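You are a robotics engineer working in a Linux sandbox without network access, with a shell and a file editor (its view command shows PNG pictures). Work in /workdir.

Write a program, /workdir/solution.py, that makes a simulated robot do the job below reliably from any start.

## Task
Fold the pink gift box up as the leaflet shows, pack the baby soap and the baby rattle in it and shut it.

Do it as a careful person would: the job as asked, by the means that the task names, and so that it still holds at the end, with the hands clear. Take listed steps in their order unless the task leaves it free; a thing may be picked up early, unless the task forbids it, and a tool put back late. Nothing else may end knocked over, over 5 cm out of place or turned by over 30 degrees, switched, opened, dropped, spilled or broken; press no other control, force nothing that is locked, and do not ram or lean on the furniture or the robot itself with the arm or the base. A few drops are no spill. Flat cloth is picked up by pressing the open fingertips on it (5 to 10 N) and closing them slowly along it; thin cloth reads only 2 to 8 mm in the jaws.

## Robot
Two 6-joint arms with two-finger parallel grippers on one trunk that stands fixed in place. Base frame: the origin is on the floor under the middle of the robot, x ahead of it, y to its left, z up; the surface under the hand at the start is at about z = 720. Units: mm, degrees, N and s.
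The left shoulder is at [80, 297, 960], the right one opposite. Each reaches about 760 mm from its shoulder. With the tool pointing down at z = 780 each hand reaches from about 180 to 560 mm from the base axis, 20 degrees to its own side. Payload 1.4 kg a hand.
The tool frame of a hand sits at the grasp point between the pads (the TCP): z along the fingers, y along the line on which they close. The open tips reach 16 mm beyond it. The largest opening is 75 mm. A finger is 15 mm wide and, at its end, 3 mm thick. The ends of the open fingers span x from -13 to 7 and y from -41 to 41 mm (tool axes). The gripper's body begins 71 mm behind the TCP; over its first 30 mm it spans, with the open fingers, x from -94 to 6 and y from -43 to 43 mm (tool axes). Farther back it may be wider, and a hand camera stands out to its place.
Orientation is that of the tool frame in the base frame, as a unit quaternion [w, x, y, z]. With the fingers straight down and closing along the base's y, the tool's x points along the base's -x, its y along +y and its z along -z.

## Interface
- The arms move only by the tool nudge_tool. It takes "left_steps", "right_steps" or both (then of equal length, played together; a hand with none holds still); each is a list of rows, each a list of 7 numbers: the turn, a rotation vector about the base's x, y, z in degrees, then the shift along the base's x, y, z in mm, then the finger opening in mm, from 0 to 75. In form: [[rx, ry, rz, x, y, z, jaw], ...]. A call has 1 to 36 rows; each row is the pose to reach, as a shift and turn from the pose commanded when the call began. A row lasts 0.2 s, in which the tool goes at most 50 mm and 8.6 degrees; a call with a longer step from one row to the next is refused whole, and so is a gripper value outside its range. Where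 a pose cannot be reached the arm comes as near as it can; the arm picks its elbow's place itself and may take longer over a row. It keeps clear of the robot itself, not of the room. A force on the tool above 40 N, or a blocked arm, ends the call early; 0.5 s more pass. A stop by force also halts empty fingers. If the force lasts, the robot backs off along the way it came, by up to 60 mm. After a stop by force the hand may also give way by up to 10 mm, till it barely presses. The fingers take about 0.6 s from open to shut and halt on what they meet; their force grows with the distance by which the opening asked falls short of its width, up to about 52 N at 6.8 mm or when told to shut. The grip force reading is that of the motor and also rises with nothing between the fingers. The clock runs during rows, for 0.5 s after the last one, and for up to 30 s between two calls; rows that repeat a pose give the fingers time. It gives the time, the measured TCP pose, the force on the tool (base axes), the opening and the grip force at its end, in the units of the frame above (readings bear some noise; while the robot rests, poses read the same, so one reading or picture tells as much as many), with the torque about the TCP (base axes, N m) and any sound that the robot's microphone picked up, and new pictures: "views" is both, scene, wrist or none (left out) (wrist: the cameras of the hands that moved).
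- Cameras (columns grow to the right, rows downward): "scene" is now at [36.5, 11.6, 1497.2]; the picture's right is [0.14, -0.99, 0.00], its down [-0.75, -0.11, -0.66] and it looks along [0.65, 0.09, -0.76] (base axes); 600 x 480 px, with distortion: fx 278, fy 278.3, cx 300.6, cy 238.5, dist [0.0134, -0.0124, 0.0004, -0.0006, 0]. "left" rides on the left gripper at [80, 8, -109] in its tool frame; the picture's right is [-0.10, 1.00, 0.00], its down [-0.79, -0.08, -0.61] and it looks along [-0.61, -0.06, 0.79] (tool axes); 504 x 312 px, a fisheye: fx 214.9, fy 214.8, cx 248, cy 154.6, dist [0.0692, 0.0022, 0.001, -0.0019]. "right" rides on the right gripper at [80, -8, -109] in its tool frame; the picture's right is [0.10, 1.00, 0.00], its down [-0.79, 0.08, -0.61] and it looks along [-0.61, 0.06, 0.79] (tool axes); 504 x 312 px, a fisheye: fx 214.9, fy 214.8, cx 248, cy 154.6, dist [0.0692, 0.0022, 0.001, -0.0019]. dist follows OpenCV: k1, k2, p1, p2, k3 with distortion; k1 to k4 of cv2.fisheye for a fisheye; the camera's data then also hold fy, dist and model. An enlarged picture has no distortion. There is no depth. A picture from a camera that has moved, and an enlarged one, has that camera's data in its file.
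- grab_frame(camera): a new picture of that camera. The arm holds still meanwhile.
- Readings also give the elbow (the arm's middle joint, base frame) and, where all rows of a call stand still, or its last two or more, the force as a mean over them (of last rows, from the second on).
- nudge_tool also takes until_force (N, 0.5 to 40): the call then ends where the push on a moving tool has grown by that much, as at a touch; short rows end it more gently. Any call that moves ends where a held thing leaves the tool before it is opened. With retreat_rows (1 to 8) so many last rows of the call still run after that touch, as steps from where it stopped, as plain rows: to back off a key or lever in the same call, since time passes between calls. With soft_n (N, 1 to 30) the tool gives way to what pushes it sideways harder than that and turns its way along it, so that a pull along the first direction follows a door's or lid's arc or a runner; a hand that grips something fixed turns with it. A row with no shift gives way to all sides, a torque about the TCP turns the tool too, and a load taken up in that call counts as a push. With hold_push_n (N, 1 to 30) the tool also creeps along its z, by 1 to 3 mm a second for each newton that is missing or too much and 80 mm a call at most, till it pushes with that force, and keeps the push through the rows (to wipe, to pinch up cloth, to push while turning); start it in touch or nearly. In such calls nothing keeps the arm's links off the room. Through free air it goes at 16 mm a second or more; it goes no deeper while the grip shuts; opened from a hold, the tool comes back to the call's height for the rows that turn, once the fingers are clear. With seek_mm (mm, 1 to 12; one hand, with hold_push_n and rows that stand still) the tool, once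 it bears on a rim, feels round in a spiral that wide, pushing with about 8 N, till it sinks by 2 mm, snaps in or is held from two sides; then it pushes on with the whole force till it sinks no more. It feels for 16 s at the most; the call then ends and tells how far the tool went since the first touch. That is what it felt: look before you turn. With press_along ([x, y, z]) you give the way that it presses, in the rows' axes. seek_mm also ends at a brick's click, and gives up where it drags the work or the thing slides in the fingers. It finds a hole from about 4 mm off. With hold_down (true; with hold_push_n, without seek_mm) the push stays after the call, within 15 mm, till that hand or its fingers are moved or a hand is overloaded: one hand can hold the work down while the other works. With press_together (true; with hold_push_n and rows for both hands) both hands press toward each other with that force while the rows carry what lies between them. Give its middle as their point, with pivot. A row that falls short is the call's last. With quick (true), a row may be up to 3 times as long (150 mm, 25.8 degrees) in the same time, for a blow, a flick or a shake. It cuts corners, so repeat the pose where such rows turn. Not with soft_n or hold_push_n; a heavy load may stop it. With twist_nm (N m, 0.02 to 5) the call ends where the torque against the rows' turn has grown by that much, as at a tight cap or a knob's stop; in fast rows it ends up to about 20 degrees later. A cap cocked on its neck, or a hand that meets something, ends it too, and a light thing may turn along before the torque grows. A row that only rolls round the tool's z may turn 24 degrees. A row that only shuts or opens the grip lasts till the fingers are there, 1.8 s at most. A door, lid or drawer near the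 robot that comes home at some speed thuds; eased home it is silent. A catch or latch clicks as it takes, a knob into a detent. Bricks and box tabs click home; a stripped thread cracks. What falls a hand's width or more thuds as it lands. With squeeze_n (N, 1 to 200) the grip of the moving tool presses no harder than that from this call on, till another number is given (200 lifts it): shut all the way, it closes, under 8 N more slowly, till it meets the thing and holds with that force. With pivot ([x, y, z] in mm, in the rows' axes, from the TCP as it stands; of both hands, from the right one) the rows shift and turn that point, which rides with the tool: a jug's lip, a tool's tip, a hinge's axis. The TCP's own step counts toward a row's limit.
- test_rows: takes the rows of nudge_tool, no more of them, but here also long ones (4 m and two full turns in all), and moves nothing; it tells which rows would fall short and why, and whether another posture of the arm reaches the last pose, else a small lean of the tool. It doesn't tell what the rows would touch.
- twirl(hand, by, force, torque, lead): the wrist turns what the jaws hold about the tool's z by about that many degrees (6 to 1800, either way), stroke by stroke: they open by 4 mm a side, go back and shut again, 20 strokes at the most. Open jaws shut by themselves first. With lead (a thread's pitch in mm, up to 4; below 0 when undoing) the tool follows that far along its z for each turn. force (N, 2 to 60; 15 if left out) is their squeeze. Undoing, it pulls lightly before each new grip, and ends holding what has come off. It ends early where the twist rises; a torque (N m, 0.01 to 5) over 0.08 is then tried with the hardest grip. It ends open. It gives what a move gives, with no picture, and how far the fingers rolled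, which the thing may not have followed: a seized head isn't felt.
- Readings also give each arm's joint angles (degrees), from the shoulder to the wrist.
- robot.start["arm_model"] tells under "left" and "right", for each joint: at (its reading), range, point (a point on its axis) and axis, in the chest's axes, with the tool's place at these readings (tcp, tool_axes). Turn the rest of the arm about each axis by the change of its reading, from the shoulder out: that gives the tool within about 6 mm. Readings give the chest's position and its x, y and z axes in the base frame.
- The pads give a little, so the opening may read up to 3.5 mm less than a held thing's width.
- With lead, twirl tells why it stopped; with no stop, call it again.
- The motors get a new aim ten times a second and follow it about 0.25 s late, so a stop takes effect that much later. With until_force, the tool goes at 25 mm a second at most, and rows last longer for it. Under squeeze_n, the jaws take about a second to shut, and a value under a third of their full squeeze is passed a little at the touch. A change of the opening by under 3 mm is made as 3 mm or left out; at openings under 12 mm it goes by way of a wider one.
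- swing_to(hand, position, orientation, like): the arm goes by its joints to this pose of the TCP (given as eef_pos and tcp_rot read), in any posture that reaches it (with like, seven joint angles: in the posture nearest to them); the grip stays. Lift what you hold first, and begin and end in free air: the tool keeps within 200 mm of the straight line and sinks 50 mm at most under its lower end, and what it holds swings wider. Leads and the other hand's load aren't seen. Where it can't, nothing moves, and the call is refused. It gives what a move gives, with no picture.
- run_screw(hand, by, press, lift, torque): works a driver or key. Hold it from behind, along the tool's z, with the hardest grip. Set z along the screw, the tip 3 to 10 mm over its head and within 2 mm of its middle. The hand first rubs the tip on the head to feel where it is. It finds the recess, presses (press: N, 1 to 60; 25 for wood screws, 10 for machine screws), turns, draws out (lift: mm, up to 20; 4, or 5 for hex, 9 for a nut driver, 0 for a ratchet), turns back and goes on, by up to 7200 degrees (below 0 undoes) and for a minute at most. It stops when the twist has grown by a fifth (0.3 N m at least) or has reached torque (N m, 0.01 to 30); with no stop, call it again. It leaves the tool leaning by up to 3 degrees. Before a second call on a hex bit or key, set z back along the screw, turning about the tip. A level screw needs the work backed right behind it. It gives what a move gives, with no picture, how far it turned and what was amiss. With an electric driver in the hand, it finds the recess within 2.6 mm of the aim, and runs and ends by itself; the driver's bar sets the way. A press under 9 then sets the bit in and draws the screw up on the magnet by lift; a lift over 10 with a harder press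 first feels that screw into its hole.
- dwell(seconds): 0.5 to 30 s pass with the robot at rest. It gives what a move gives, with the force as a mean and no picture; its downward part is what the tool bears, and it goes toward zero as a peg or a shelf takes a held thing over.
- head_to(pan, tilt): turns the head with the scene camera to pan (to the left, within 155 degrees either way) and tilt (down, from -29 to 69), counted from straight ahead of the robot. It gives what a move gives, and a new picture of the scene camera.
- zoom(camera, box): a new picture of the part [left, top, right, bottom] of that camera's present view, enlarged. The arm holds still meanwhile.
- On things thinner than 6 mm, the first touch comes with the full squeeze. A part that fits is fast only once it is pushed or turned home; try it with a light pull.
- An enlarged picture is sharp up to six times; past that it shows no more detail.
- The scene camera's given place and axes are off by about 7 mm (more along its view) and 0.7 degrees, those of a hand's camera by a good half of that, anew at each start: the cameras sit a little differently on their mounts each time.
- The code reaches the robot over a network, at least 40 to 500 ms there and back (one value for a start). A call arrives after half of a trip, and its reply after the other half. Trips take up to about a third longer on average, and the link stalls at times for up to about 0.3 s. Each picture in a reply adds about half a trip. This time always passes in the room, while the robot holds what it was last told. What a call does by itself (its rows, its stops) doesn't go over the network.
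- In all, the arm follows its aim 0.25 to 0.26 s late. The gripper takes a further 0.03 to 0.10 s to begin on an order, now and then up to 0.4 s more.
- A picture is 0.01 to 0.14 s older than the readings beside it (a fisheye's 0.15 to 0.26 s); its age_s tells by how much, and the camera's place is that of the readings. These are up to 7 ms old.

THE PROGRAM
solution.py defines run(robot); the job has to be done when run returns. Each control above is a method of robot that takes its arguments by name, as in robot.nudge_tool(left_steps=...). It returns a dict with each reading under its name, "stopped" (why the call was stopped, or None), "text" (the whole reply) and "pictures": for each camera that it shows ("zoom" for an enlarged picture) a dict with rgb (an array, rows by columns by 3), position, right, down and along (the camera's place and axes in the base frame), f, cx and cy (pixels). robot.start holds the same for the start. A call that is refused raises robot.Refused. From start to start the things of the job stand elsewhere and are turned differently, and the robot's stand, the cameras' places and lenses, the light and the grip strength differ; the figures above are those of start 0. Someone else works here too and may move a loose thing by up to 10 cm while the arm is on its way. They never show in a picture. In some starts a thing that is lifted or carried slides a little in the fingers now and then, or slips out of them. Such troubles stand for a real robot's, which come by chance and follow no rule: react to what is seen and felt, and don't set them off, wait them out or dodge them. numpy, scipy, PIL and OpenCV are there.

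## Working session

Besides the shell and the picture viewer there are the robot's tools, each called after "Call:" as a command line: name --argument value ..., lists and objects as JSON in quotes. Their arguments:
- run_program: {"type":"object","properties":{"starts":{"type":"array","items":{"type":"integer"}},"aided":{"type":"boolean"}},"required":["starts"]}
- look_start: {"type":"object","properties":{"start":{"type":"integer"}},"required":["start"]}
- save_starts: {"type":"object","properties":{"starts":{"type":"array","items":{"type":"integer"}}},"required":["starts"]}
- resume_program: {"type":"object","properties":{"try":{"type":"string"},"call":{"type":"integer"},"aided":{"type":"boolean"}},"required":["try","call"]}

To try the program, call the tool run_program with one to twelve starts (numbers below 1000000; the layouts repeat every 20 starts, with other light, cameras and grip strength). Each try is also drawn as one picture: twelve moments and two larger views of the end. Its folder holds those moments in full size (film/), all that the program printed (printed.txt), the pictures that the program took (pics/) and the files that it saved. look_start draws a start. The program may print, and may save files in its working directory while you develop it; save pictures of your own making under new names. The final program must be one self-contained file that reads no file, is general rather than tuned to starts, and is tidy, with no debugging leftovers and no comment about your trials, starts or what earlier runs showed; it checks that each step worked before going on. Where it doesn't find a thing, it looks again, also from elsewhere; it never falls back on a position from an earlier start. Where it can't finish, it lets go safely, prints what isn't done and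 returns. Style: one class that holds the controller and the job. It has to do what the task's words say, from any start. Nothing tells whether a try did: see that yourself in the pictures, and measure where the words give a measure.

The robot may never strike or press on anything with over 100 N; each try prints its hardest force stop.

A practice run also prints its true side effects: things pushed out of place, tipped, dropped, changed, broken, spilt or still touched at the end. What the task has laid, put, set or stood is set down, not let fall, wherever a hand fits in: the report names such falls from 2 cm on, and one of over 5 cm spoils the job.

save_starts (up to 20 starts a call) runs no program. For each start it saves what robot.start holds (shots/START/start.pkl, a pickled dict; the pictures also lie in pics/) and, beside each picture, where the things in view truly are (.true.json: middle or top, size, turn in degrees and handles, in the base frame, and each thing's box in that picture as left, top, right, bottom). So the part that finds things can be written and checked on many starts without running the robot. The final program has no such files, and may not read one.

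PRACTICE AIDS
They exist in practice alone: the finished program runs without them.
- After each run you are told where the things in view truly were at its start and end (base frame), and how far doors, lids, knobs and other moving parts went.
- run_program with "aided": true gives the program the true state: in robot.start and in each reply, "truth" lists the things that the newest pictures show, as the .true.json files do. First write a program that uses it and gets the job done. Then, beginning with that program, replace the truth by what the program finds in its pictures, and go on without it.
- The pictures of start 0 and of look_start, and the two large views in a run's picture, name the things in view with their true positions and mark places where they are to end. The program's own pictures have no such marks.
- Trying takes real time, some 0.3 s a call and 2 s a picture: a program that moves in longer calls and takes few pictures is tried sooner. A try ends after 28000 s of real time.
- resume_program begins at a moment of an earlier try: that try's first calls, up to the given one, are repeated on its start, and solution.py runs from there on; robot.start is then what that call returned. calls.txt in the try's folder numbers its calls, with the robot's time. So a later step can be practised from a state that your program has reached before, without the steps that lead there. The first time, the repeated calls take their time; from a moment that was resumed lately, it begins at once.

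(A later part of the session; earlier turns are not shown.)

```bash
cd /workdir; ls dev runs | head -100
```

```text
dev:
aid.py
base.py
cal.pkl
ctl.py
ctl3.py
dry.py
e1.py
e10.py
e11.py
e12.py
e13.py
e14.py
e15.py
e16.py
e17.py
e18.py
e19.py
e2.py
e3.py
e4.py
e5.py
e6.py
e7.py
e8.py
e9.py
fit0.py
lag.py
mkres.py
model.py
mont.py
prim.py
prim2.py
prim3.py
prim4.py
prim5.py
prim6.py
prim7.py
res.py
st0.py
t1.py
t10.py
t11.py
t2.py
t3.py
t4.py
t5.py
t6.py
t7.py
t8.py
t9.py
tips.py

runs:
002_start0
003_start0
004_start0
004_start3
005_start0
006_start0
007_start9
008_start0
009_start0
010_start0
011_start0
012_start0
013_start0
014_start0
015_start0
016_start0
017_start0
018_start0
019_start0
020_start0
021_start0
022_start0
023_start0
024_start0
025_start0
026_start0
027_start0
028_start0
029_start0
030_start0
031_start0
032_start0
033_start0
034_start0
035_start0
036_start0
037_start0
038_start0
039_start0
040_start0
```

```bash
cd /workdir; cat dev/base.py dev/st0.py dev/ctl3.py dev/aid.py
```

```text
import numpy as np, cv2, time, pickle
from scipy.spatial.transform import Rotation as Rot
np.set_printoptions(precision=1, suppress=True, linewidth=160)
def rv(v): return Rot.from_rotvec(np.radians(v)).as_matrix()
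def tov(R): return np.degrees(Rot.from_matrix(R).as_rotvec())
def Rz(a): return rv([0,0,a])
def Rx(a): return rv([a,0,0])
def Ry(a): return rv([0,a,0])
def quat(q): return Rot.from_quat([q[1],q[2],q[3],q[0]]).as_matrix()
DOWN=np.diag([-1.,1.,-1.])
class Arm:
    def __init__(s,m,chest=(0,0,960)):
        k=[0,1,3,4,5,6]
        s.at=np.array(m['at'])[k]; s.rng=np.array(m['range'])[k]
        s.pt=np.array(m['point'])[k]+chest; s.ax=np.array(m['axis'])[k]; s.ax/=np.linalg.norm(s.ax,axis=1)[:,None]
        s.tcp=np.array(m['tcp'])+chest
        U,_,V=np.linalg.svd(np.array(m['tool_axes']).T); s.R0=U@V
    def fk(s,q,full=False):
        R=np.eye(3); t=np.zeros(3); P=[];A=[]
        for i in range(6):
            P.append(R@s.pt[i]+t);A.append(R@s.ax[i])
            Ri=cv2.Rodrigues(s.ax[i]*np.radians(q[i]-s.at[i]))[0]
            t=R@(s.pt[i]-Ri@s.pt[i])+t; R=R@Ri
        p=R@s.tcp+t
        if full: return p,R@s.R0,np.array(P),np.array(A)
        return p,R@s.R0
    def ik(s,p,R,q=None,n=60):
        q=np.array(s.at if q is None else q,float)
        for _ in range(n):
            pp,RR,P,A=s.fk(q,True)
            e=np.r_[p-pp,200*cv2.Rodrigues(R@RR.T)[0].ravel()]
            if np.linalg.norm(e)<0.05: break
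            J=np.r_[np.cross(A,pp-P).T,200*A.T]
            d=np.degrees(np.linalg.solve(J.T@J+50*np.eye(6),J.T@e))
            q=np.clip(q+d*min(1,25/max(abs(d).max(),1e-9)),s.rng[:,0],s.rng[:,1])
        return q,np.linalg.norm(e)
def project(c,P):
    d=np.asarray(P,float)-c['position']
    x,y,z=d@c['right'],d@c['down'],d@c['along']
    return proj_cam(c,np.stack([x,y,z],-1))
def proj_cam(c,X):
    x,y,z=X[...,0],X[...,1],X[...,2]
    if c.get('model')=='fisheye':
        r=np.hypot(x,y)+1e-9; t=np.arctan2(r,z); k=c['dist']; t2=t*t
        s=t*(1+t2*(k[0]+t2*(k[1]+t2*(k[2]+t2*k[3]))))/r; u,v=x*s,y*s
    else:
        u,v=x/z,y/z
        if 'dist' in c:
            k=c['dist']; r2=u*u+v*v; g=1+r2*(k[0]+r2*(k[1]+r2*k[4]))
            u,v=u*g+2*k[2]*u*v+k[3]*(r2+2*u*u),v*g+k[2]*(r2+2*v*v)+2*k[3]*u*v
    return np.stack([c['cx']+c['f']*u,c['cy']+c.get('fy',c['f'])*v],-1)
class Ctl:
    def __init__(s,robot):
        s.robot=robot; s.r=robot.start
        s.cmd={h:s.pose(h) for h in ('left','right')}
        s.jaw={h:75. for h in s.cmd}
        s.pics=[]
    def pose(s,h): return np.array(s.r[h+'_eef_pos'],float),quat(s.r[h+'_tcp_rot'])
    def show(s,tag,h):
        p,R=s.pose(h); c=s.cmd[h]
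        print(tag,h,'t',s.r['time_s'],'p',p,'dp',p-c[0],'dR',tov(R@c[1].T),'F',s.r[h+'_ft_force'],'jaw',s.r[h+'_opening'],'q',s.r[h+'_joint angles'],s.r['stopped'] or '')
    def play(s,paths,**kw):
        n=max(len(v) for v in paths.values())
        for k in range(0,n,36):
            a={}
            for h,v in paths.items():
                v=v+[v[-1]]*(n-len(v)); p0,R0=s.cmd[h]
                a[h+'_steps']=[[*map(float,tov(R@R0.T)),*map(float,p-p0),float(j)] for p,R,j in v[k:k+36]]
                p,R,j=v[k:k+36][-1]; s.cmd[h]=(p,R); s.jaw[h]=j
            s.r=s.robot.nudge_tool(**a,**kw)
            if s.r['stopped']:
                print('STOP',s.r['stopped']); break
        return s.r
    def line(s,h,way,v=30,w=7):
        p0,R0=s.cmd[h]; j0=s.jaw[h]; out=[]
        for p,R,j in way:
            p=p0 if p is None else np.array(p,float); R=R0 if R is None else R; j=j0 if j is None else j
            d=tov(R@R0.T); n=int(max(1,np.ceil(np.linalg.norm(p-p0)/v),np.ceil(np.linalg.norm(d)/w)))
            out+=[(p0+(p-p0)*i/n,rv(d*i/n)@R0,j) for i in range(1,n+1)]
            p0,R0,j0=p,R,j
        return out
    def go(s,h,p=None,R=None,j=None,v=30,w=7,**kw): return s.play({h:s.line(h,[(p,R,j)],v,w)},**kw)
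    def keep(s,r,tag=''):
        for k,c in r['pictures'].items():
            s.pics.append(dict(c,cam=k,tag=tag,state={a:b for a,b in s.r.items() if a not in('pictures','text','arm_model')},truth=r.get('truth'),cmd=dict(s.cmd)))
        return r
    def grab(s,cam,tag=''): return s.keep(s.robot.grab_frame(camera=cam),tag)
    def zoom(s,cam,box,tag=''): return s.keep(s.robot.zoom(camera=cam,box=[int(b) for b in box]),tag or cam)
    def dump(s): pickle.dump(s.pics,open('pics.pkl','wb'))
START={'arm_model': {'left': {'at': [7.14, 26.1, 0.0, 83.25, 70.53, 90.72, 6.74], 'range': [[-148.0, 173.0], [-88.0, 118.0], [0.0, 0.0], [2.0, 175.0], [-88.0, 88.0], [2.0, 178.0], [-118.0, 118.0]], 'point': [[60.0, 300.0, -40.9], [79.8, 297.5, 0.0], [79.8, 297.5, 0.0], [195.1, 283.1, 237.1], [444.2, 251.9, 212.5], [483.5, 247.0, 138.6], [444.5, 252.3, 103.2]], 'axis': [[0.0, 0.0, -1.0], [0.1243, 0.9922, 0.0], [0.0, 0.0, 0.0], [0.1243, 0.9922, 0.0], [0.1243, 0.9922, 0.0], [0.9922, -0.1243, 0.002], [-0.0036, -0.0121, 0.9999]], 'slides': [False, False, False, False, False, False, False], 'tcp': [400.9, 254.2, -27.9], 'tool_axes': [[-1.0, 0.0069, -0.0035], [0.0069, 0.9999, 0.0122], [0.0036, 0.0121, -0.9999]]}, 'right': {'at': [-27.25, 6.16, 0.0, 91.53, 82.42, 90.72, -26.89], 'range': [[-148.0, 173.0], [-88.0, 118.0], [0.0, 0.0], [2.0, 175.0], [-88.0, 88.0], [2.0, 178.0], [-118.0, 118.0]], 'point': [[60.0, -300.0, -40.9], [77.8, -309.1, 0.0], [77.8, -309.1, 0.0], [103.0, -322.1, 262.5], [326.0, -436.9, 289.1], [361.0, -455.0, 215.0], [325.6, -437.3, 179.8]], 'axis': [[0.0, 0.0, 1.0], [0.4578, 0.889, 0.0], [0.0, 0.0, 0.0], [0.4578, 0.889, 0.0], [0.4578, 0.889, 0.0], [-0.889, 0.4578, 0.0021], [-0.0076, -0.0102, -0.9999]], 'slides': [False, False, False, False, False, False, False], 'tcp': [280.6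, -438.3, 49.2], 'tool_axes': [[-1.0, 0.0063, 0.0075], [0.0062, 0.9999, -0.0103], [-0.0076, -0.0102, -0.9999]]}}}
import copy
STIFF=np.array([76,76,76,9.2,9.2,9.2]); FLEX=np.array([.04,.04,.04,.53,.53,.53])
LEAD=np.array([9,9,9,23.5,23.5,23.5])
BAND=np.array([.4,1.45,1.1,1.,.9,.55])
UP=np.array([0,0,1.]); TIP=np.array([0,0,16.]); Z3=np.zeros(3)
def sind(a): return np.sin(np.radians(a))
def cosd(a): return np.cos(np.radians(a))
def unit(v): v=np.asarray(v,float); return v/np.linalg.norm(v)
class Way:
    def __init__(s,p,R,j,F=Z3,at=TIP): s.p=np.array(p,float); s.R=R; s.j=j; s.F=np.array(F,float); s.at=np.array(at,float)
    def but(s,dp=Z3,**k):
        w=copy.copy(s); w.p=s.p+dp
        for a,b in k.items(): setattr(w,a,b if a=='j' else np.array(b,float))
        return w
class Hand:
    def __init__(s,name,start):
        s.name=name; s.arm=Arm(start['arm_model'][name]); s.qc=s.arm.at.copy(); s.q=s.qc.copy()
        s.aim=(s.qc,75.); s.lost=False; s.off=np.zeros(6); s.ff=np.zeros(6); s.way=Way(*s.true(s.q),75.)
    def sag(s,q):
        p,R,P,A=s.arm.fk(q,True)
        return (np.cross(p-R@[44,0,90]-P,[0,0,-1])*A).sum(1)*[0,.5/400,0,.8/100,0,0]
    def true(s,q): return s.arm.fk(q+s.off+s.sag(q))
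    def solve(s,p,R,q):
        d=s.off+s.sag(q); qt,e=s.arm.ik(p,R,q+d)
        if e>1: raise RuntimeError(f'unreachable {s.name} {p} {qt} {e}')
        return qt-s.off-s.sag(qt-d)
class Ctl3:
    def __init__(s,robot):
        s.robot=robot; s.r=robot.start; s.pics=[]; s.log=[]
        s.H={h:Hand(h,robot.start if 'arm_model' in robot.start else START) for h in('left','right')}
    def read(s,h): return np.array(s.r[h+'_joint angles'])[[0,1,3,4,5,6]]
    def pose(s,h):
        H=s.H[h]; q=s.read(h); d=H.qc-q; t=np.radians(d-np.clip(d,-BAND/2,BAND/2))*STIFF
        return H.true(q-FLEX*t)
    def line(s,h,ways,v=25,w=6):
        H=s.H[h]; q=H.q; a=H.way; out=[]
        for b in ways:
            d=tov(b.R@a.R.T); n=int(max(1,np.ceil(np.linalg.norm(b.p-a.p)/v),np.ceil(np.linalg.norm(d)/w),np.ceil(np.linalg.norm(b.F-a.F)/4),np.ceil(abs(b.j-a.j)/20)))
            for k in np.arange(1,n+1)/n:
                c=Way(a.p+(b.p-a.p)*k,rv(d*k)@a.R,a.j+(b.j-a.j)*k,a.F+(b.F-a.F)*k,a.at+(b.at-a.at)*k); q=H.solve(c.p,c.R,q); out.append((q,c))
            a=b
        return out
    def joints(s,h,b):
        H=s.H[h]; q=H.solve(b.p,b.R,H.q); n=int(np.ceil(max(1,abs(q-H.q).max()/5)))
        return [(H.q+(q-H.q)*i/n,b) for i in range(1,n+1)]
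    def play(s,paths,**kw):
        C={}
        for h,v in paths.items():
            H=s.H[h]; C[h]=[]
            for q,c in v:
                p,R,P,A=H.arm.fk(q,True); dq=np.degrees(np.cross(A,p+R@c.at-P)@c.F/1000/STIFF); dq/=max(1,abs(dq/LEAD).max())
                H.ff=np.clip(H.ff+(q-H.q)*12,-BAND,BAND); H.q=q; H.way=c; C[h].append((q+H.ff+dq,c.j))
        n=max(map(len,C.values())); todo=[{h:C[h][min(k,len(C[h])-1)] for h in C} for k in range(n)]
        for h in C: s.H[h].aim=C[h][-1]
        stops=0
        while todo:
            hs=list(todo[0]); seq=[]; last={h:s.H[h].qc for h in hs}
            for cur in todo:
                m=1
                for h in hs:
                    (a,A),(b,B)=s.H[h].arm.fk(last[h]),s.H[h].arm.fk(cur[h][0])
                    m=max(m,int(np.ceil(max(np.linalg.norm(a-b)/45,np.linalg.norm(tov(A@B.T))/7.8))))
                seq+=[{h:(last[h]+(cur[h][0]-last[h])*i/m,cur[h][1]) for h in hs} for i in range(1,m+1)]
                last={h:cur[h][0] for h in hs}
            a={}; todo=seq[36:]
            for h in hs:
                H=s.H[h]; p0,R0=H.arm.fk(H.qc); a[h+'_steps']=[]
                for row in seq[:36]:
                    H.qc,j=row[h]; p,R=H.arm.fk(H.qc)
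                    a[h+'_steps'].append([*map(float,tov(R@R0.T)),*map(float,p-p0),float(np.clip(j,0,75))])
            s.r=s.robot.nudge_tool(**a,**kw)
            s.log.append((copy.deepcopy({h:(H.q,H.qc) for h,H in s.H.items()}),{a:b for a,b in s.r.items() if a not in('pictures',)}))
            odd=[l for l in s.r['text'].split('\n') if not l.startswith(('time_s','left_','right_','chest','head','left joints','right joints'))]
            if odd: print('NOTE',odd)
            if s.r['stopped'] and ('held thing' in s.r['stopped'] or 'blocked' in s.r['stopped']) and stops<3:
                stops+=1
                k=int(s.r['stopped'].split('row ')[1].split()[0]); todo=[{h:H.aim for h,H in s.H.items()}|row for row in seq[k-1:]]
                for h,H in s.H.items(): H.qc=s.read(h); H.lost=True
            elif 'out of reach' in s.r['text'] or s.r['stopped']: raise RuntimeError('short')
        return s.r
    def go(s,h,ways,v=6,w=4,**kw): return s.play({h:s.line(h,ways,v,w)},**kw)
    def fly(s,h,b):
        H=s.H[h]
        if H.lost:
            p,R=H.arm.fk(H.qc); x=Rot.from_matrix(R).as_quat(); s.robot.swing_to(hand=h,position=p.tolist(),orientation=[x[3],*x[:3]]); H.lost=False
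        return s.play({h:s.joints(h,b)})
    def keep(s,r,tag=''):
        for k,c in r['pictures'].items():
            s.pics.append(dict(c,cam=k,tag=tag,state={a:b for a,b in s.r.items() if a not in('pictures','text','arm_model')},truth=r.get('truth')))
        return r
    def grab(s,cam,tag=''): return s.keep(s.robot.grab_frame(camera=cam),tag)
    def zoom(s,cam,box,tag=''): return s.keep(s.robot.zoom(camera=cam,box=[int(b) for b in box]),tag or cam)
    def dump(s): pickle.dump(s.log,open('log.pkl','wb')); pickle.dump(s.pics,open('pics.pkl','wb'))
TN={'inner wall':'inner','wall top':'top','front wall':'front','right front ear':'earFR','left front ear':'earFL','right side':'sideR','left side':'sideL','back wall':'back','right back ear':'earBR','left back ear':'earBL','lid':'lid','right lid wing':'wingR','left lid wing':'wingL','lid flap':'flap'}
def truth(r):
    a={};b=None
    for t in r.get('truth') or []:
        if t['name']=='pink gift box': b=(t['centre'],t['yaw'],t['tilt'])
        elif t['name'][14:] in TN: a[TN[t['name'][14:]]]=t['now']
    return b,a
def tr(r,tag=''):
    b,a=truth(r); print('   TRUE',tag,r.get('time_s'),b,{k:v for k,v in a.items() if abs(v)>.5})
```

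```bash
cd /workdir; cat dev/prim.py dev/prim2.py dev/prim3.py dev/prim4.py
```

```text
OFF={'left':np.array([-0.07,-1.38,1.19,-1.22,0.04,0.15]),'right':np.array([1.23,-1.0,1.2,-2.15,2.56,0])}
class Job(Ctl3):
    def __init__(s,robot):
        super().__init__(robot); s.ang={}
        for h,H in s.H.items(): H.off=OFF[h]; H.way=Way(*H.true(H.q),75.)
        s.see()
    def sync(s):
        for h,H in s.H.items():
            w=s.park(h); H.q=H.solve(w.p,w.R,H.arm.at); H.qc=H.q.copy(); H.aim=(H.qc,75.); H.way=w; p,R=H.arm.fk(H.q); x=Rot.from_matrix(R).as_quat()
            s.r=s.robot.swing_to(hand=h,position=p.tolist(),orientation=[x[3],*x[:3]])
        s.r=s.robot.grab_frame(camera='scene')|{k:v for k,v in s.r.items() if k not in('truth','pictures')}; s.see()
    def see(s):
        b,a=truth(s.r)
        if b: s.Rb,s.tb=Rz(b[1]),np.array([b[0][0],b[0][1],720.]); s.box=b
        s.ang.update(a)
    def W(s,*p): return s.Rb@np.array(p if len(p)==3 else p[0],float)+s.tb
    def st(s,tag,h=None):
        old=dict(s.ang); s.see(); o=''
        if h:
            p,R=s.pose(h); j=s.r[h+'_opening']; o=f"{(p+R@[0,j/2+.6,16]-s.tb)@s.Rb} {(p+R@[0,-j/2-.6,16]-s.tb)@s.Rb} j {j} {s.r[h+'_finger_force']} F {np.round(s.r[h+'_ft_force']).astype(int)}"
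        print(tag,len(s.log),o,np.array(s.box[0][:2],int),int(s.box[1]),s.box[2] or '',' '.join(f'{k}={v}' for k,v in s.ang.items() if abs(v-old.get(k,0))>.25))
    def park(s,h): return Way([300,380 if h=='left' else -380,930],DOWN,75)
    def span(s,A,B,f,j=None,N=0,M=0,pitch=0):
        """tips at A (anchor) and B, box frame; N presses at A, M at B"""
        A,B=s.W(A),s.W(B); w=np.linalg.norm(A-B); y=f*(A-B)/w; z=unit(-UP+y*y[2]); R=np.array([np.cross(y,z),y,z]).T@Ry(-pitch)
        return Way((A+B)/2-R@TIP,R,w-1.2 if j is None else j,-UP*(N+M),[0,f*w/2*(N-M)/max(N+M,1e-6),16])
    def drag(s,h,at,goal,yaw,R,N=15):
        P=s.W(*at,19); R=s.Rb@R; R0=s.Rb; w=Way(P,R,75)
        s.fly(h,w.but(UP*55)); s.go(h,[w.but(UP*10)],v=15); s.go(h,[w,w.but(F=-UP*N)],v=3)
        Rg=Rz(yaw); Pg=Rg@[*at,19]+[*goal,720]; d=unit(Pg-P); e=Way(Pg+d*5,Rg@R0.T@R,75,d*8-UP*N)
        s.go(h,[w.but(F=e.F),e,e,e.but(F=Z3)],w=3); s.go(h,[e.but(UP*60,F=Z3)],v=15); s.st('dragged')
    def fold(s,h,c,u,L,f,names,end=165,N=22,amax=52):
        c=np.array([*c,0.]); U=np.array([*u,0.]); P=lambda a,z:c+U*a+UP*z
        def row(a,phi,w,dz=0,**k):
            A=P(-a,3+3*max(0,sind(phi))+dz); return s.span(A,A+w*(U*cosd(phi)+UP*sind(phi)),f,**k)
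        face=lambda a,phi,t:a*cosd(phi)+L*cosd(t-phi)+1.5*sind(t-phi)-1.5*sind(phi)
        s.fly(h,row(20,-2.2,76.2,75))
        for stage in range(6):
            t0=sum(s.ang[n] for n in names); e=face(0,0,t0); a=min(amax,76.2-e-4); w=a+e
            s.go(h,[row(a,-2.2,76.2,10)],v=20); s.go(h,[row(a,-2.2,76.2),row(a,-2.2,76.2,N=N-5,M=5)],v=3)
            if a>42:
                top=35; rows=[]
                for k in np.linspace(0,1,9):
                    t=t0+(90+top-t0)*k; rows.append(row(a,top*k,face(a,top*k,t),N=N-4,M=4*k))
                r=a*sind(top)+1; s.go(h,rows,squeeze_n=30); s.st('flat',h); back=[]
                for t in np.linspace(90+top,end,7)[1:]:
                    B=np.array([r*cosd(t)+1.5*sind(t)+a,r*sind(t)-1.5*cosd(t)-2.5]); phi=np.degrees(np.arctan2(B[1],B[0]))
                    back.append(row(a,phi,np.linalg.norm(B),N=15,M=-cosd(t)*(.4*t+9)*.006/r*1000))
                s.go(h,back+[back[-1]]*2); s.st(('over',end),h); s.grab(h)
                s.go(h,back[::-1]+rows[::-1][:6]+[row(a,12,76.2,N=8),row(a,12,76.2)]); s.go(h,[row(a,12,76.2,20),row(a,0,76.2,80)],v=15); s.st('rest',h)
                return
            top=20 if t0<4 else 35
            s.go(h,[row(a,-2.2,w,j=w-4,N=N-5,M=5)]*2+[row(a,-2.2,w,j=w-12,N=N-5,M=5)]*2,squeeze_n=9 if t0<4 else 6); s.st('sq',h)
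            j=s.r[h+'_opening']; a=j+1.2-e; phi=-2.2; hh=L*sind(t0+2)
            while True:
                j0=j; phi=min(top,phi+(22.2 if t0<4 else 12.4))
                d=np.degrees(np.arcsin(min(1,(hh+a*sind(phi))/L))); w=min(j+1.2,face(a,phi,phi+d))
                s.go(h,[row(a,phi,w-(3 if d>40 else 0),j=w-12,N=N)]); s.st(('  phi',round(phi)),h); j=s.r[h+'_opening']
                if phi>=top and (d<38 or j>j0-2 or j<a*cosd(phi)+3): break
            s.go(h,[row(a,phi,j+1.2,j=w-12,N=10),row(a,phi,76.2,N=6),row(a,phi,76.2,N=6),row(a,phi,76.2),row(a,phi,76.2,8)],w=6); s.st('open',h)
    def ear(s,h,sx,sy,f,end=140,r=33,N=18):
        c=np.array([86.5*sx,63.4*sy,0]); P=lambda x,y,z:c+[x*sx,y*sy,z]
        def row(t,dz=0,clear=0,**k):
            n=np.array([cosd(t),sind(t)]); d=np.array([-sind(t),cosd(t)]); B=d*r+n*(1.5+clear)+[0,5.4]
            return s.span(P(-61,14,6.5+dz),P(*B,14+dz),f,pitch=30,**k)
        s.fly(h,row(0,75,8)); s.go(h,[row(0,10,8)],v=15); s.go(h,[row(0,0,8),row(0,0,8,N=N)],v=3); s.st('land',h)
        for ts in ((0,15,30,45),(60,75,90),(105,120,130,end)):
            s.go(h,[row(t,N=N) for t in ts],squeeze_n=20); s.st(ts[-1],h)
        s.grab(h)
        s.go(h,[row(t,N=N) for t in (120,100,80,60,45)]+[row(45),row(45,10)]); s.go(h,[row(45,80)],v=15); s.st('rest',h)
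def run(robot):
    s=Job(robot)
    try: job(s,robot)
    finally: s.dump()
class Job2(Job):
    def fold(s,h,c,u,L,f,names,end=133,N=27,amax=54,hold=0,top=35):
        c=np.array([*c,0.]); U=np.array([*u,0.]); P=lambda a,z:c+U*a+UP*z
        def row(a,phi,w,dz=0,dj=0,**k):
            A=P(-a,3+3*max(0,sind(phi))+dz); return s.span(A,A+w*(U*cosd(phi)+UP*sind(phi)),f,j=w-1.2+dj,**k)
        face=lambda a,phi,t:a*cosd(phi)+L*cosd(t-phi)+1.5*sind(t-phi)-1.5*sind(phi)
        s.fly(h,row(20,-2.2,76.2,75))
        for stage in range(7):
            t0=sum(s.ang[n] for n in names); e=face(0,0,t0); a=min(amax,76.2-e-4); w=a+e
            s.go(h,[row(a,-2.2,76.2,10)],v=20); s.go(h,[row(a,-2.2,76.2),row(a,-2.2,76.2,N=N-6,M=6)],v=3)
            if t0>32:
                rows=[]; t1=min(end,90+top)
                for k in np.linspace(0,1,9):
                    t=t0+(t1-t0)*k; ph=top*max(0,(k-.25)/.75); rows.append(row(a,ph,face(a,ph,t),N=N-5,M=4*k))
                r=a*sind(top)+1; s.go(h,rows,squeeze_n=25); s.st('flat',h); back=[]
                for t in np.linspace(90+top,end,2+int((end-125)/7))[1:]:
                    B=np.array([r*cosd(t)+1.5*sind(t)+a,r*sind(t)-1.5*cosd(t)-2.5]); phi=np.degrees(np.arctan2(B[1],B[0]))
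                    back.append(row(a,phi,np.linalg.norm(B),N=16,M=min(15,-cosd(t)*(.4*t+9)*.006/r*1000)))
                s.go(h,back+[back[-1]]*2); s.st(('over',end),h)
                if hold: s.r=s.robot.dwell(seconds=hold); s.st('held',h)
                s.go(h,back[::-1]+rows[::-1][:7]+[row(a,0,76.2,N=N-8),row(a,0,76.2)]); s.go(h,[row(a,0,76.2,20),row(a,0,76.2,80)],v=15); s.st('rest',h)
                return
            up=28 if t0<4 else top
            s.go(h,[row(a,-2.2,w,dj=-4,N=N-6,M=6)]*2+[row(a,-2.2,w,dj=-9,N=N-6,M=6)]*2,squeeze_n=13 if t0<6 else 10); s.st('sq',h)
            a=s.r[h+'_opening']+1.2-e; hh=L*sind(t0+2); rows=[]
            for phi in np.linspace(-2.2,up,9)[1:]:
                d=min(45,np.degrees(np.arcsin(min(1,(hh+a*sind(phi))/L)))); rows.append(row(a,phi,face(a,phi,phi+d),dj=-8,N=N))
            s.go(h,rows); s.st(('  phi',up),h); j=s.r[h+'_opening']
            s.go(h,[row(a,up,j+1.2,dj=-8,N=N),row(a,up,j+1.2,N=N-5),row(a,up-8,76.2,N=N-8),row(a,8,76.2,N=N-10),row(a,8,76.2),row(a,8,76.2,8)],w=5); s.st('open',h)
    def hold(s,h,at,R,N=16,j=75):
        R=s.Rb@R; w=Way(s.W(*at,3)-R@TIP,R,j)
        s.fly(h,w.but(UP*75)); s.go(h,[w.but(UP*10)],v=15); s.go(h,[w,w.but(F=-UP*N)],v=3)
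    def unhold(s,h):
        w=s.H[h].way; s.go(h,[w.but(F=Z3),w.but(UP*80,F=Z3)],v=15)
    def fork(s,h,sx,sy,f,end=163):
        name='ear'+('F' if sy<0 else 'B')+('R' if sx>0 else 'L'); sg=s.ang['sideR' if sx>0 else 'sideL']
        r=36 if f<0 else 45; least=32*(sx>0)
        def row(t,j,dz=0):
            e=np.array([-sx*sind(t),sy*cosd(t),0]); th=max(t,least); x=f*np.array([-sx*sind(th),sy*cosd(th),0])
            p=np.array([sx*(86.5+42*cosd(sg)),63.4*sy,34+dz+r*sind(t)*cosd(sg)])+e*r
            R=s.Rb@np.array([x,np.cross(-UP,x),-UP]).T
            return Way(s.W(p)-R@TIP,R,j)
        t0=s.ang[name]
        s.fly(h,row(t0,44,55)); s.go(h,[row(t0,44)],v=12); t0=max(t0,least); s.go(h,[row(t0,6),row(t0,6)]); s.st('in',h)
        s.go(h,[row(t,6) for t in np.linspace(t0,end,10)]+[row(end,6)]*8,w=7.5); s.st('max',h)
        back=.6*(end-15)-2
        s.go(h,[row(t,6) for t in np.linspace(end,back,6)]+[row(back,26),row(back,26,55)],v=12,w=7.5); s.st('rest',h)
def frame(y,z): y=unit(y); z=unit(z); return np.array([np.cross(y,z),y,z]).T
class Job3(Job2):
    def snap(s,tag=''): s.zoom('scene',[200,200,380,344],tag)
    def yz(s,O,lam,w,x=0,F=(0,0),dj=0,at=1,m=1):
        """outer tip at O=(y,z), closing line rising inward by lam; m=-1 mirrors y"""
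        c=np.array([0,m*cosd(lam),sind(lam)]); R=s.Rb@frame(-m*c,[0,m*sind(lam),-cosd(lam)])
        return Way(s.W(np.array([x,m*O[0],O[1]])+c*w/2)-R@TIP,R,w-1.2+dj,s.Rb@[0,m*F[0],F[1]],[0,m*w/2*at,16])
    def lift_front(s,h):
        ps=s.ang['top']+s.ang['inner']; G=np.array([-126.6-30*cosd(ps)+66.7,30*sind(ps)])
        def row(a,w,dz=0,F=(0,0)):
            lam=90-ps-a*.72; g=np.array([G[0]*cosd(a)+G[1]*sind(a)-66.7,-G[0]*sind(a)+G[1]*cosd(a)+1.5])+dz*np.array([-sind(lam),cosd(lam)])
            return s.yz(g-w/2*np.array([cosd(lam),sind(lam)]),lam,w,F=F,at=0)
        s.fly(h,row(0,35,60)); s.go(h,[row(0,35),row(0,2.4),row(0,2.4),row(0,2.4)],v=12); s.st('gripped',h)
        s.go(h,[row(a,2.4,F=(3*sind(a+25),3*cosd(a+25))) for a in (10,20,28,33,33,33,33,33)]); s.st('lifted',h); s.snap()
        s.go(h,[row(a,2.4) for a in (22,12)]+[row(12,35),row(12,35,40)]); s.st('rest',h)
    def roll_over(s,h,x=45,p=24):
        one=lambda O,F=(0,0):s.yz(O,45,76.2,x=x,F=F)
        s.fly(h,one((-165,70))); s.go(h,[one((-150,8))],v=15); s.go(h,[one((-135,6)),one((-112,7),(1.5,1)),one((-100,16),(3,2)),one((-92,27),(4,3)),one((-80,36),(6,2)),one((-69,40),(7,0))]); s.st('up',h)
        def two(I,zo,F,k,dj=0):
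            d=np.array(I)-(-68.2,zo); return s.yz((-68.2,zo),np.degrees(np.arctan2(d[1],d[0])),np.linalg.norm(d),F=F,dj=dj,x=x,p=p*k)
        s.go(h,[two((-26,72),36,(6.5,0),.1),two((-25,58),36,(4,-3),.3),two((-27,45),34,(3,-5),.6),two((-35,30),28,(3,-6),.9)],squeeze_n=25); s.st('135',h)
        s.go(h,[two((-47,22),22,(3,-6),1),two((-54,20),20,(3,-5),1),two((-58,20),20,(3,-5),1,-3)]); s.st('180',h); s.snap()
        for z,F in((14,10),(11,18),(10,26),(9,33)):
            w=two((-58,z),z,(3,-F),1,-4).but(at=[-90,0,-71]); s.go(h,[w,w],squeeze_n=12); s.st(('down',F),h)
        s.snap()
        s.go(h,[two((-50,16),16,(0,0),1)]*2); s.st('open',h)
        s.go(h,[two((-50,16),16,(0,0),1).but(UP*80)],v=15); s.st('away',h)
class Job4(Job3):
    def fold(s,h,c,u,L,f,names,end=160,N=27,amax=64,hold=0,top=36,stages=7,amin=56,Mmax=20,goal=999,on=124):
        c=np.array([*c,0.]); U=np.array([*u,0.]); P=lambda a,z:c+U*a+UP*z
        def row(a,phi,w,dz=0,dj=0,**k):
            A=P(-a,3+3*max(0,sind(phi))+dz); return s.span(A,A+w*(U*cosd(phi)+UP*sind(phi)),f,j=w-1.2+dj,**k)
        face=lambda a,phi,t:a*cosd(phi)+L*cosd(t-phi)+1.5*sind(t-phi)-1.5*sind(phi)
        s.fly(h,row(20,-2.2,76.2,75))
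        for stage in range(stages):
            t0=sum(s.ang[n] for n in names); e=face(0,0,t0); a=min(amax,76.2-e-4); w=a+e
            s.go(h,[row(a,-2.2,76.2,10)],v=20); s.go(h,[row(a,-2.2,76.2),row(a,-2.2,76.2,N=N-6,M=6)],v=3.4)
            if t0>32:
                rows=[]; over=a>44; up=top+2*over
                for k in np.linspace(0,1,9):
                    t=t0+(90+up-t0)*k; ph=up*max(0,(k-.25)/.75); rows.append(row(a,ph,face(a,ph,t),N=N-5,M=4*k))
                r=a*sind(up)+1; s.go(h,rows,squeeze_n=25); s.st('flat',h); back=[]
                if over:
                    last=a>amin; e1=end if last else 145; ts=np.linspace(134,e1,2+int((e1-136)/6))
                    for t in ts:
                        M=min(Mmax,8+(t-134)*.67)
                        B=np.array([r*cosd(t)+1.5*sind(t)+a,r*sind(t)-1.5*cosd(t)-2.5]); phi=np.degrees(np.arctan2(B[1],B[0]))
                        w=row(a,phi,np.linalg.norm(B),N=27-M,M=M); back.append(w.but(F=w.F-s.Rb@U*.1*M))
                    s.go(h,back+back[-1:]); s.st(('over',e1),h)
                    if last: s.r=s.robot.dwell(seconds=hold); s.st('held',h)
                s.go(h,back[-2::-2]+rows[::-1][:7:2]+[row(a,0,76.2,N=N-8),row(a,0,76.2),row(a,0,76.2,8)],v=10,w=6); s.st('rest',h)
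                if a>amin or s.ang[names[0]]>goal: s.go(h,[row(a,0,76.2,80)],v=15); return
                continue
            s.go(h,[row(a,-2.2,w,dj=-4,N=N-6,M=6),row(a,-2.2,w,dj=-9,N=N-6,M=6),row(a,-2.2,w,dj=-9,N=N-6,M=6)],squeeze_n=13 if t0<6 else 10); s.st('sq',h)
            a=s.r[h+'_opening']+1.2-e; hh=L*sind(t0+2); rows=[]
            for phi in np.linspace(-2.2,top,11)[1:]:
                d=min(45,np.degrees(np.arcsin(min(1,(hh+a*sind(phi))/L)))); rows.append(row(a,phi,face(a,phi,phi+d),dj=-8,N=N-4*phi/top))
            s.go(h,rows); s.st(('  phi',top),h); j=s.r[h+'_opening']
            if j<rows[-1].j+3 and t0>10:
                s.go(h,[row(a,top,face(a,top,on),N=N-4,M=3)],v=4); s.st('on',h); j=s.r[h+'_opening']
                if on<120: s.r=s.robot.dwell(seconds=hold); s.st('held',h)
            s.go(h,[row(a,top,j+1.2,N=N-5),row(a,top-8,76.2,N=N-8),row(a,8,76.2,N=N-10),row(a,8,76.2),row(a,8,76.2,8)],v=8,w=6); s.st('open',h)
```

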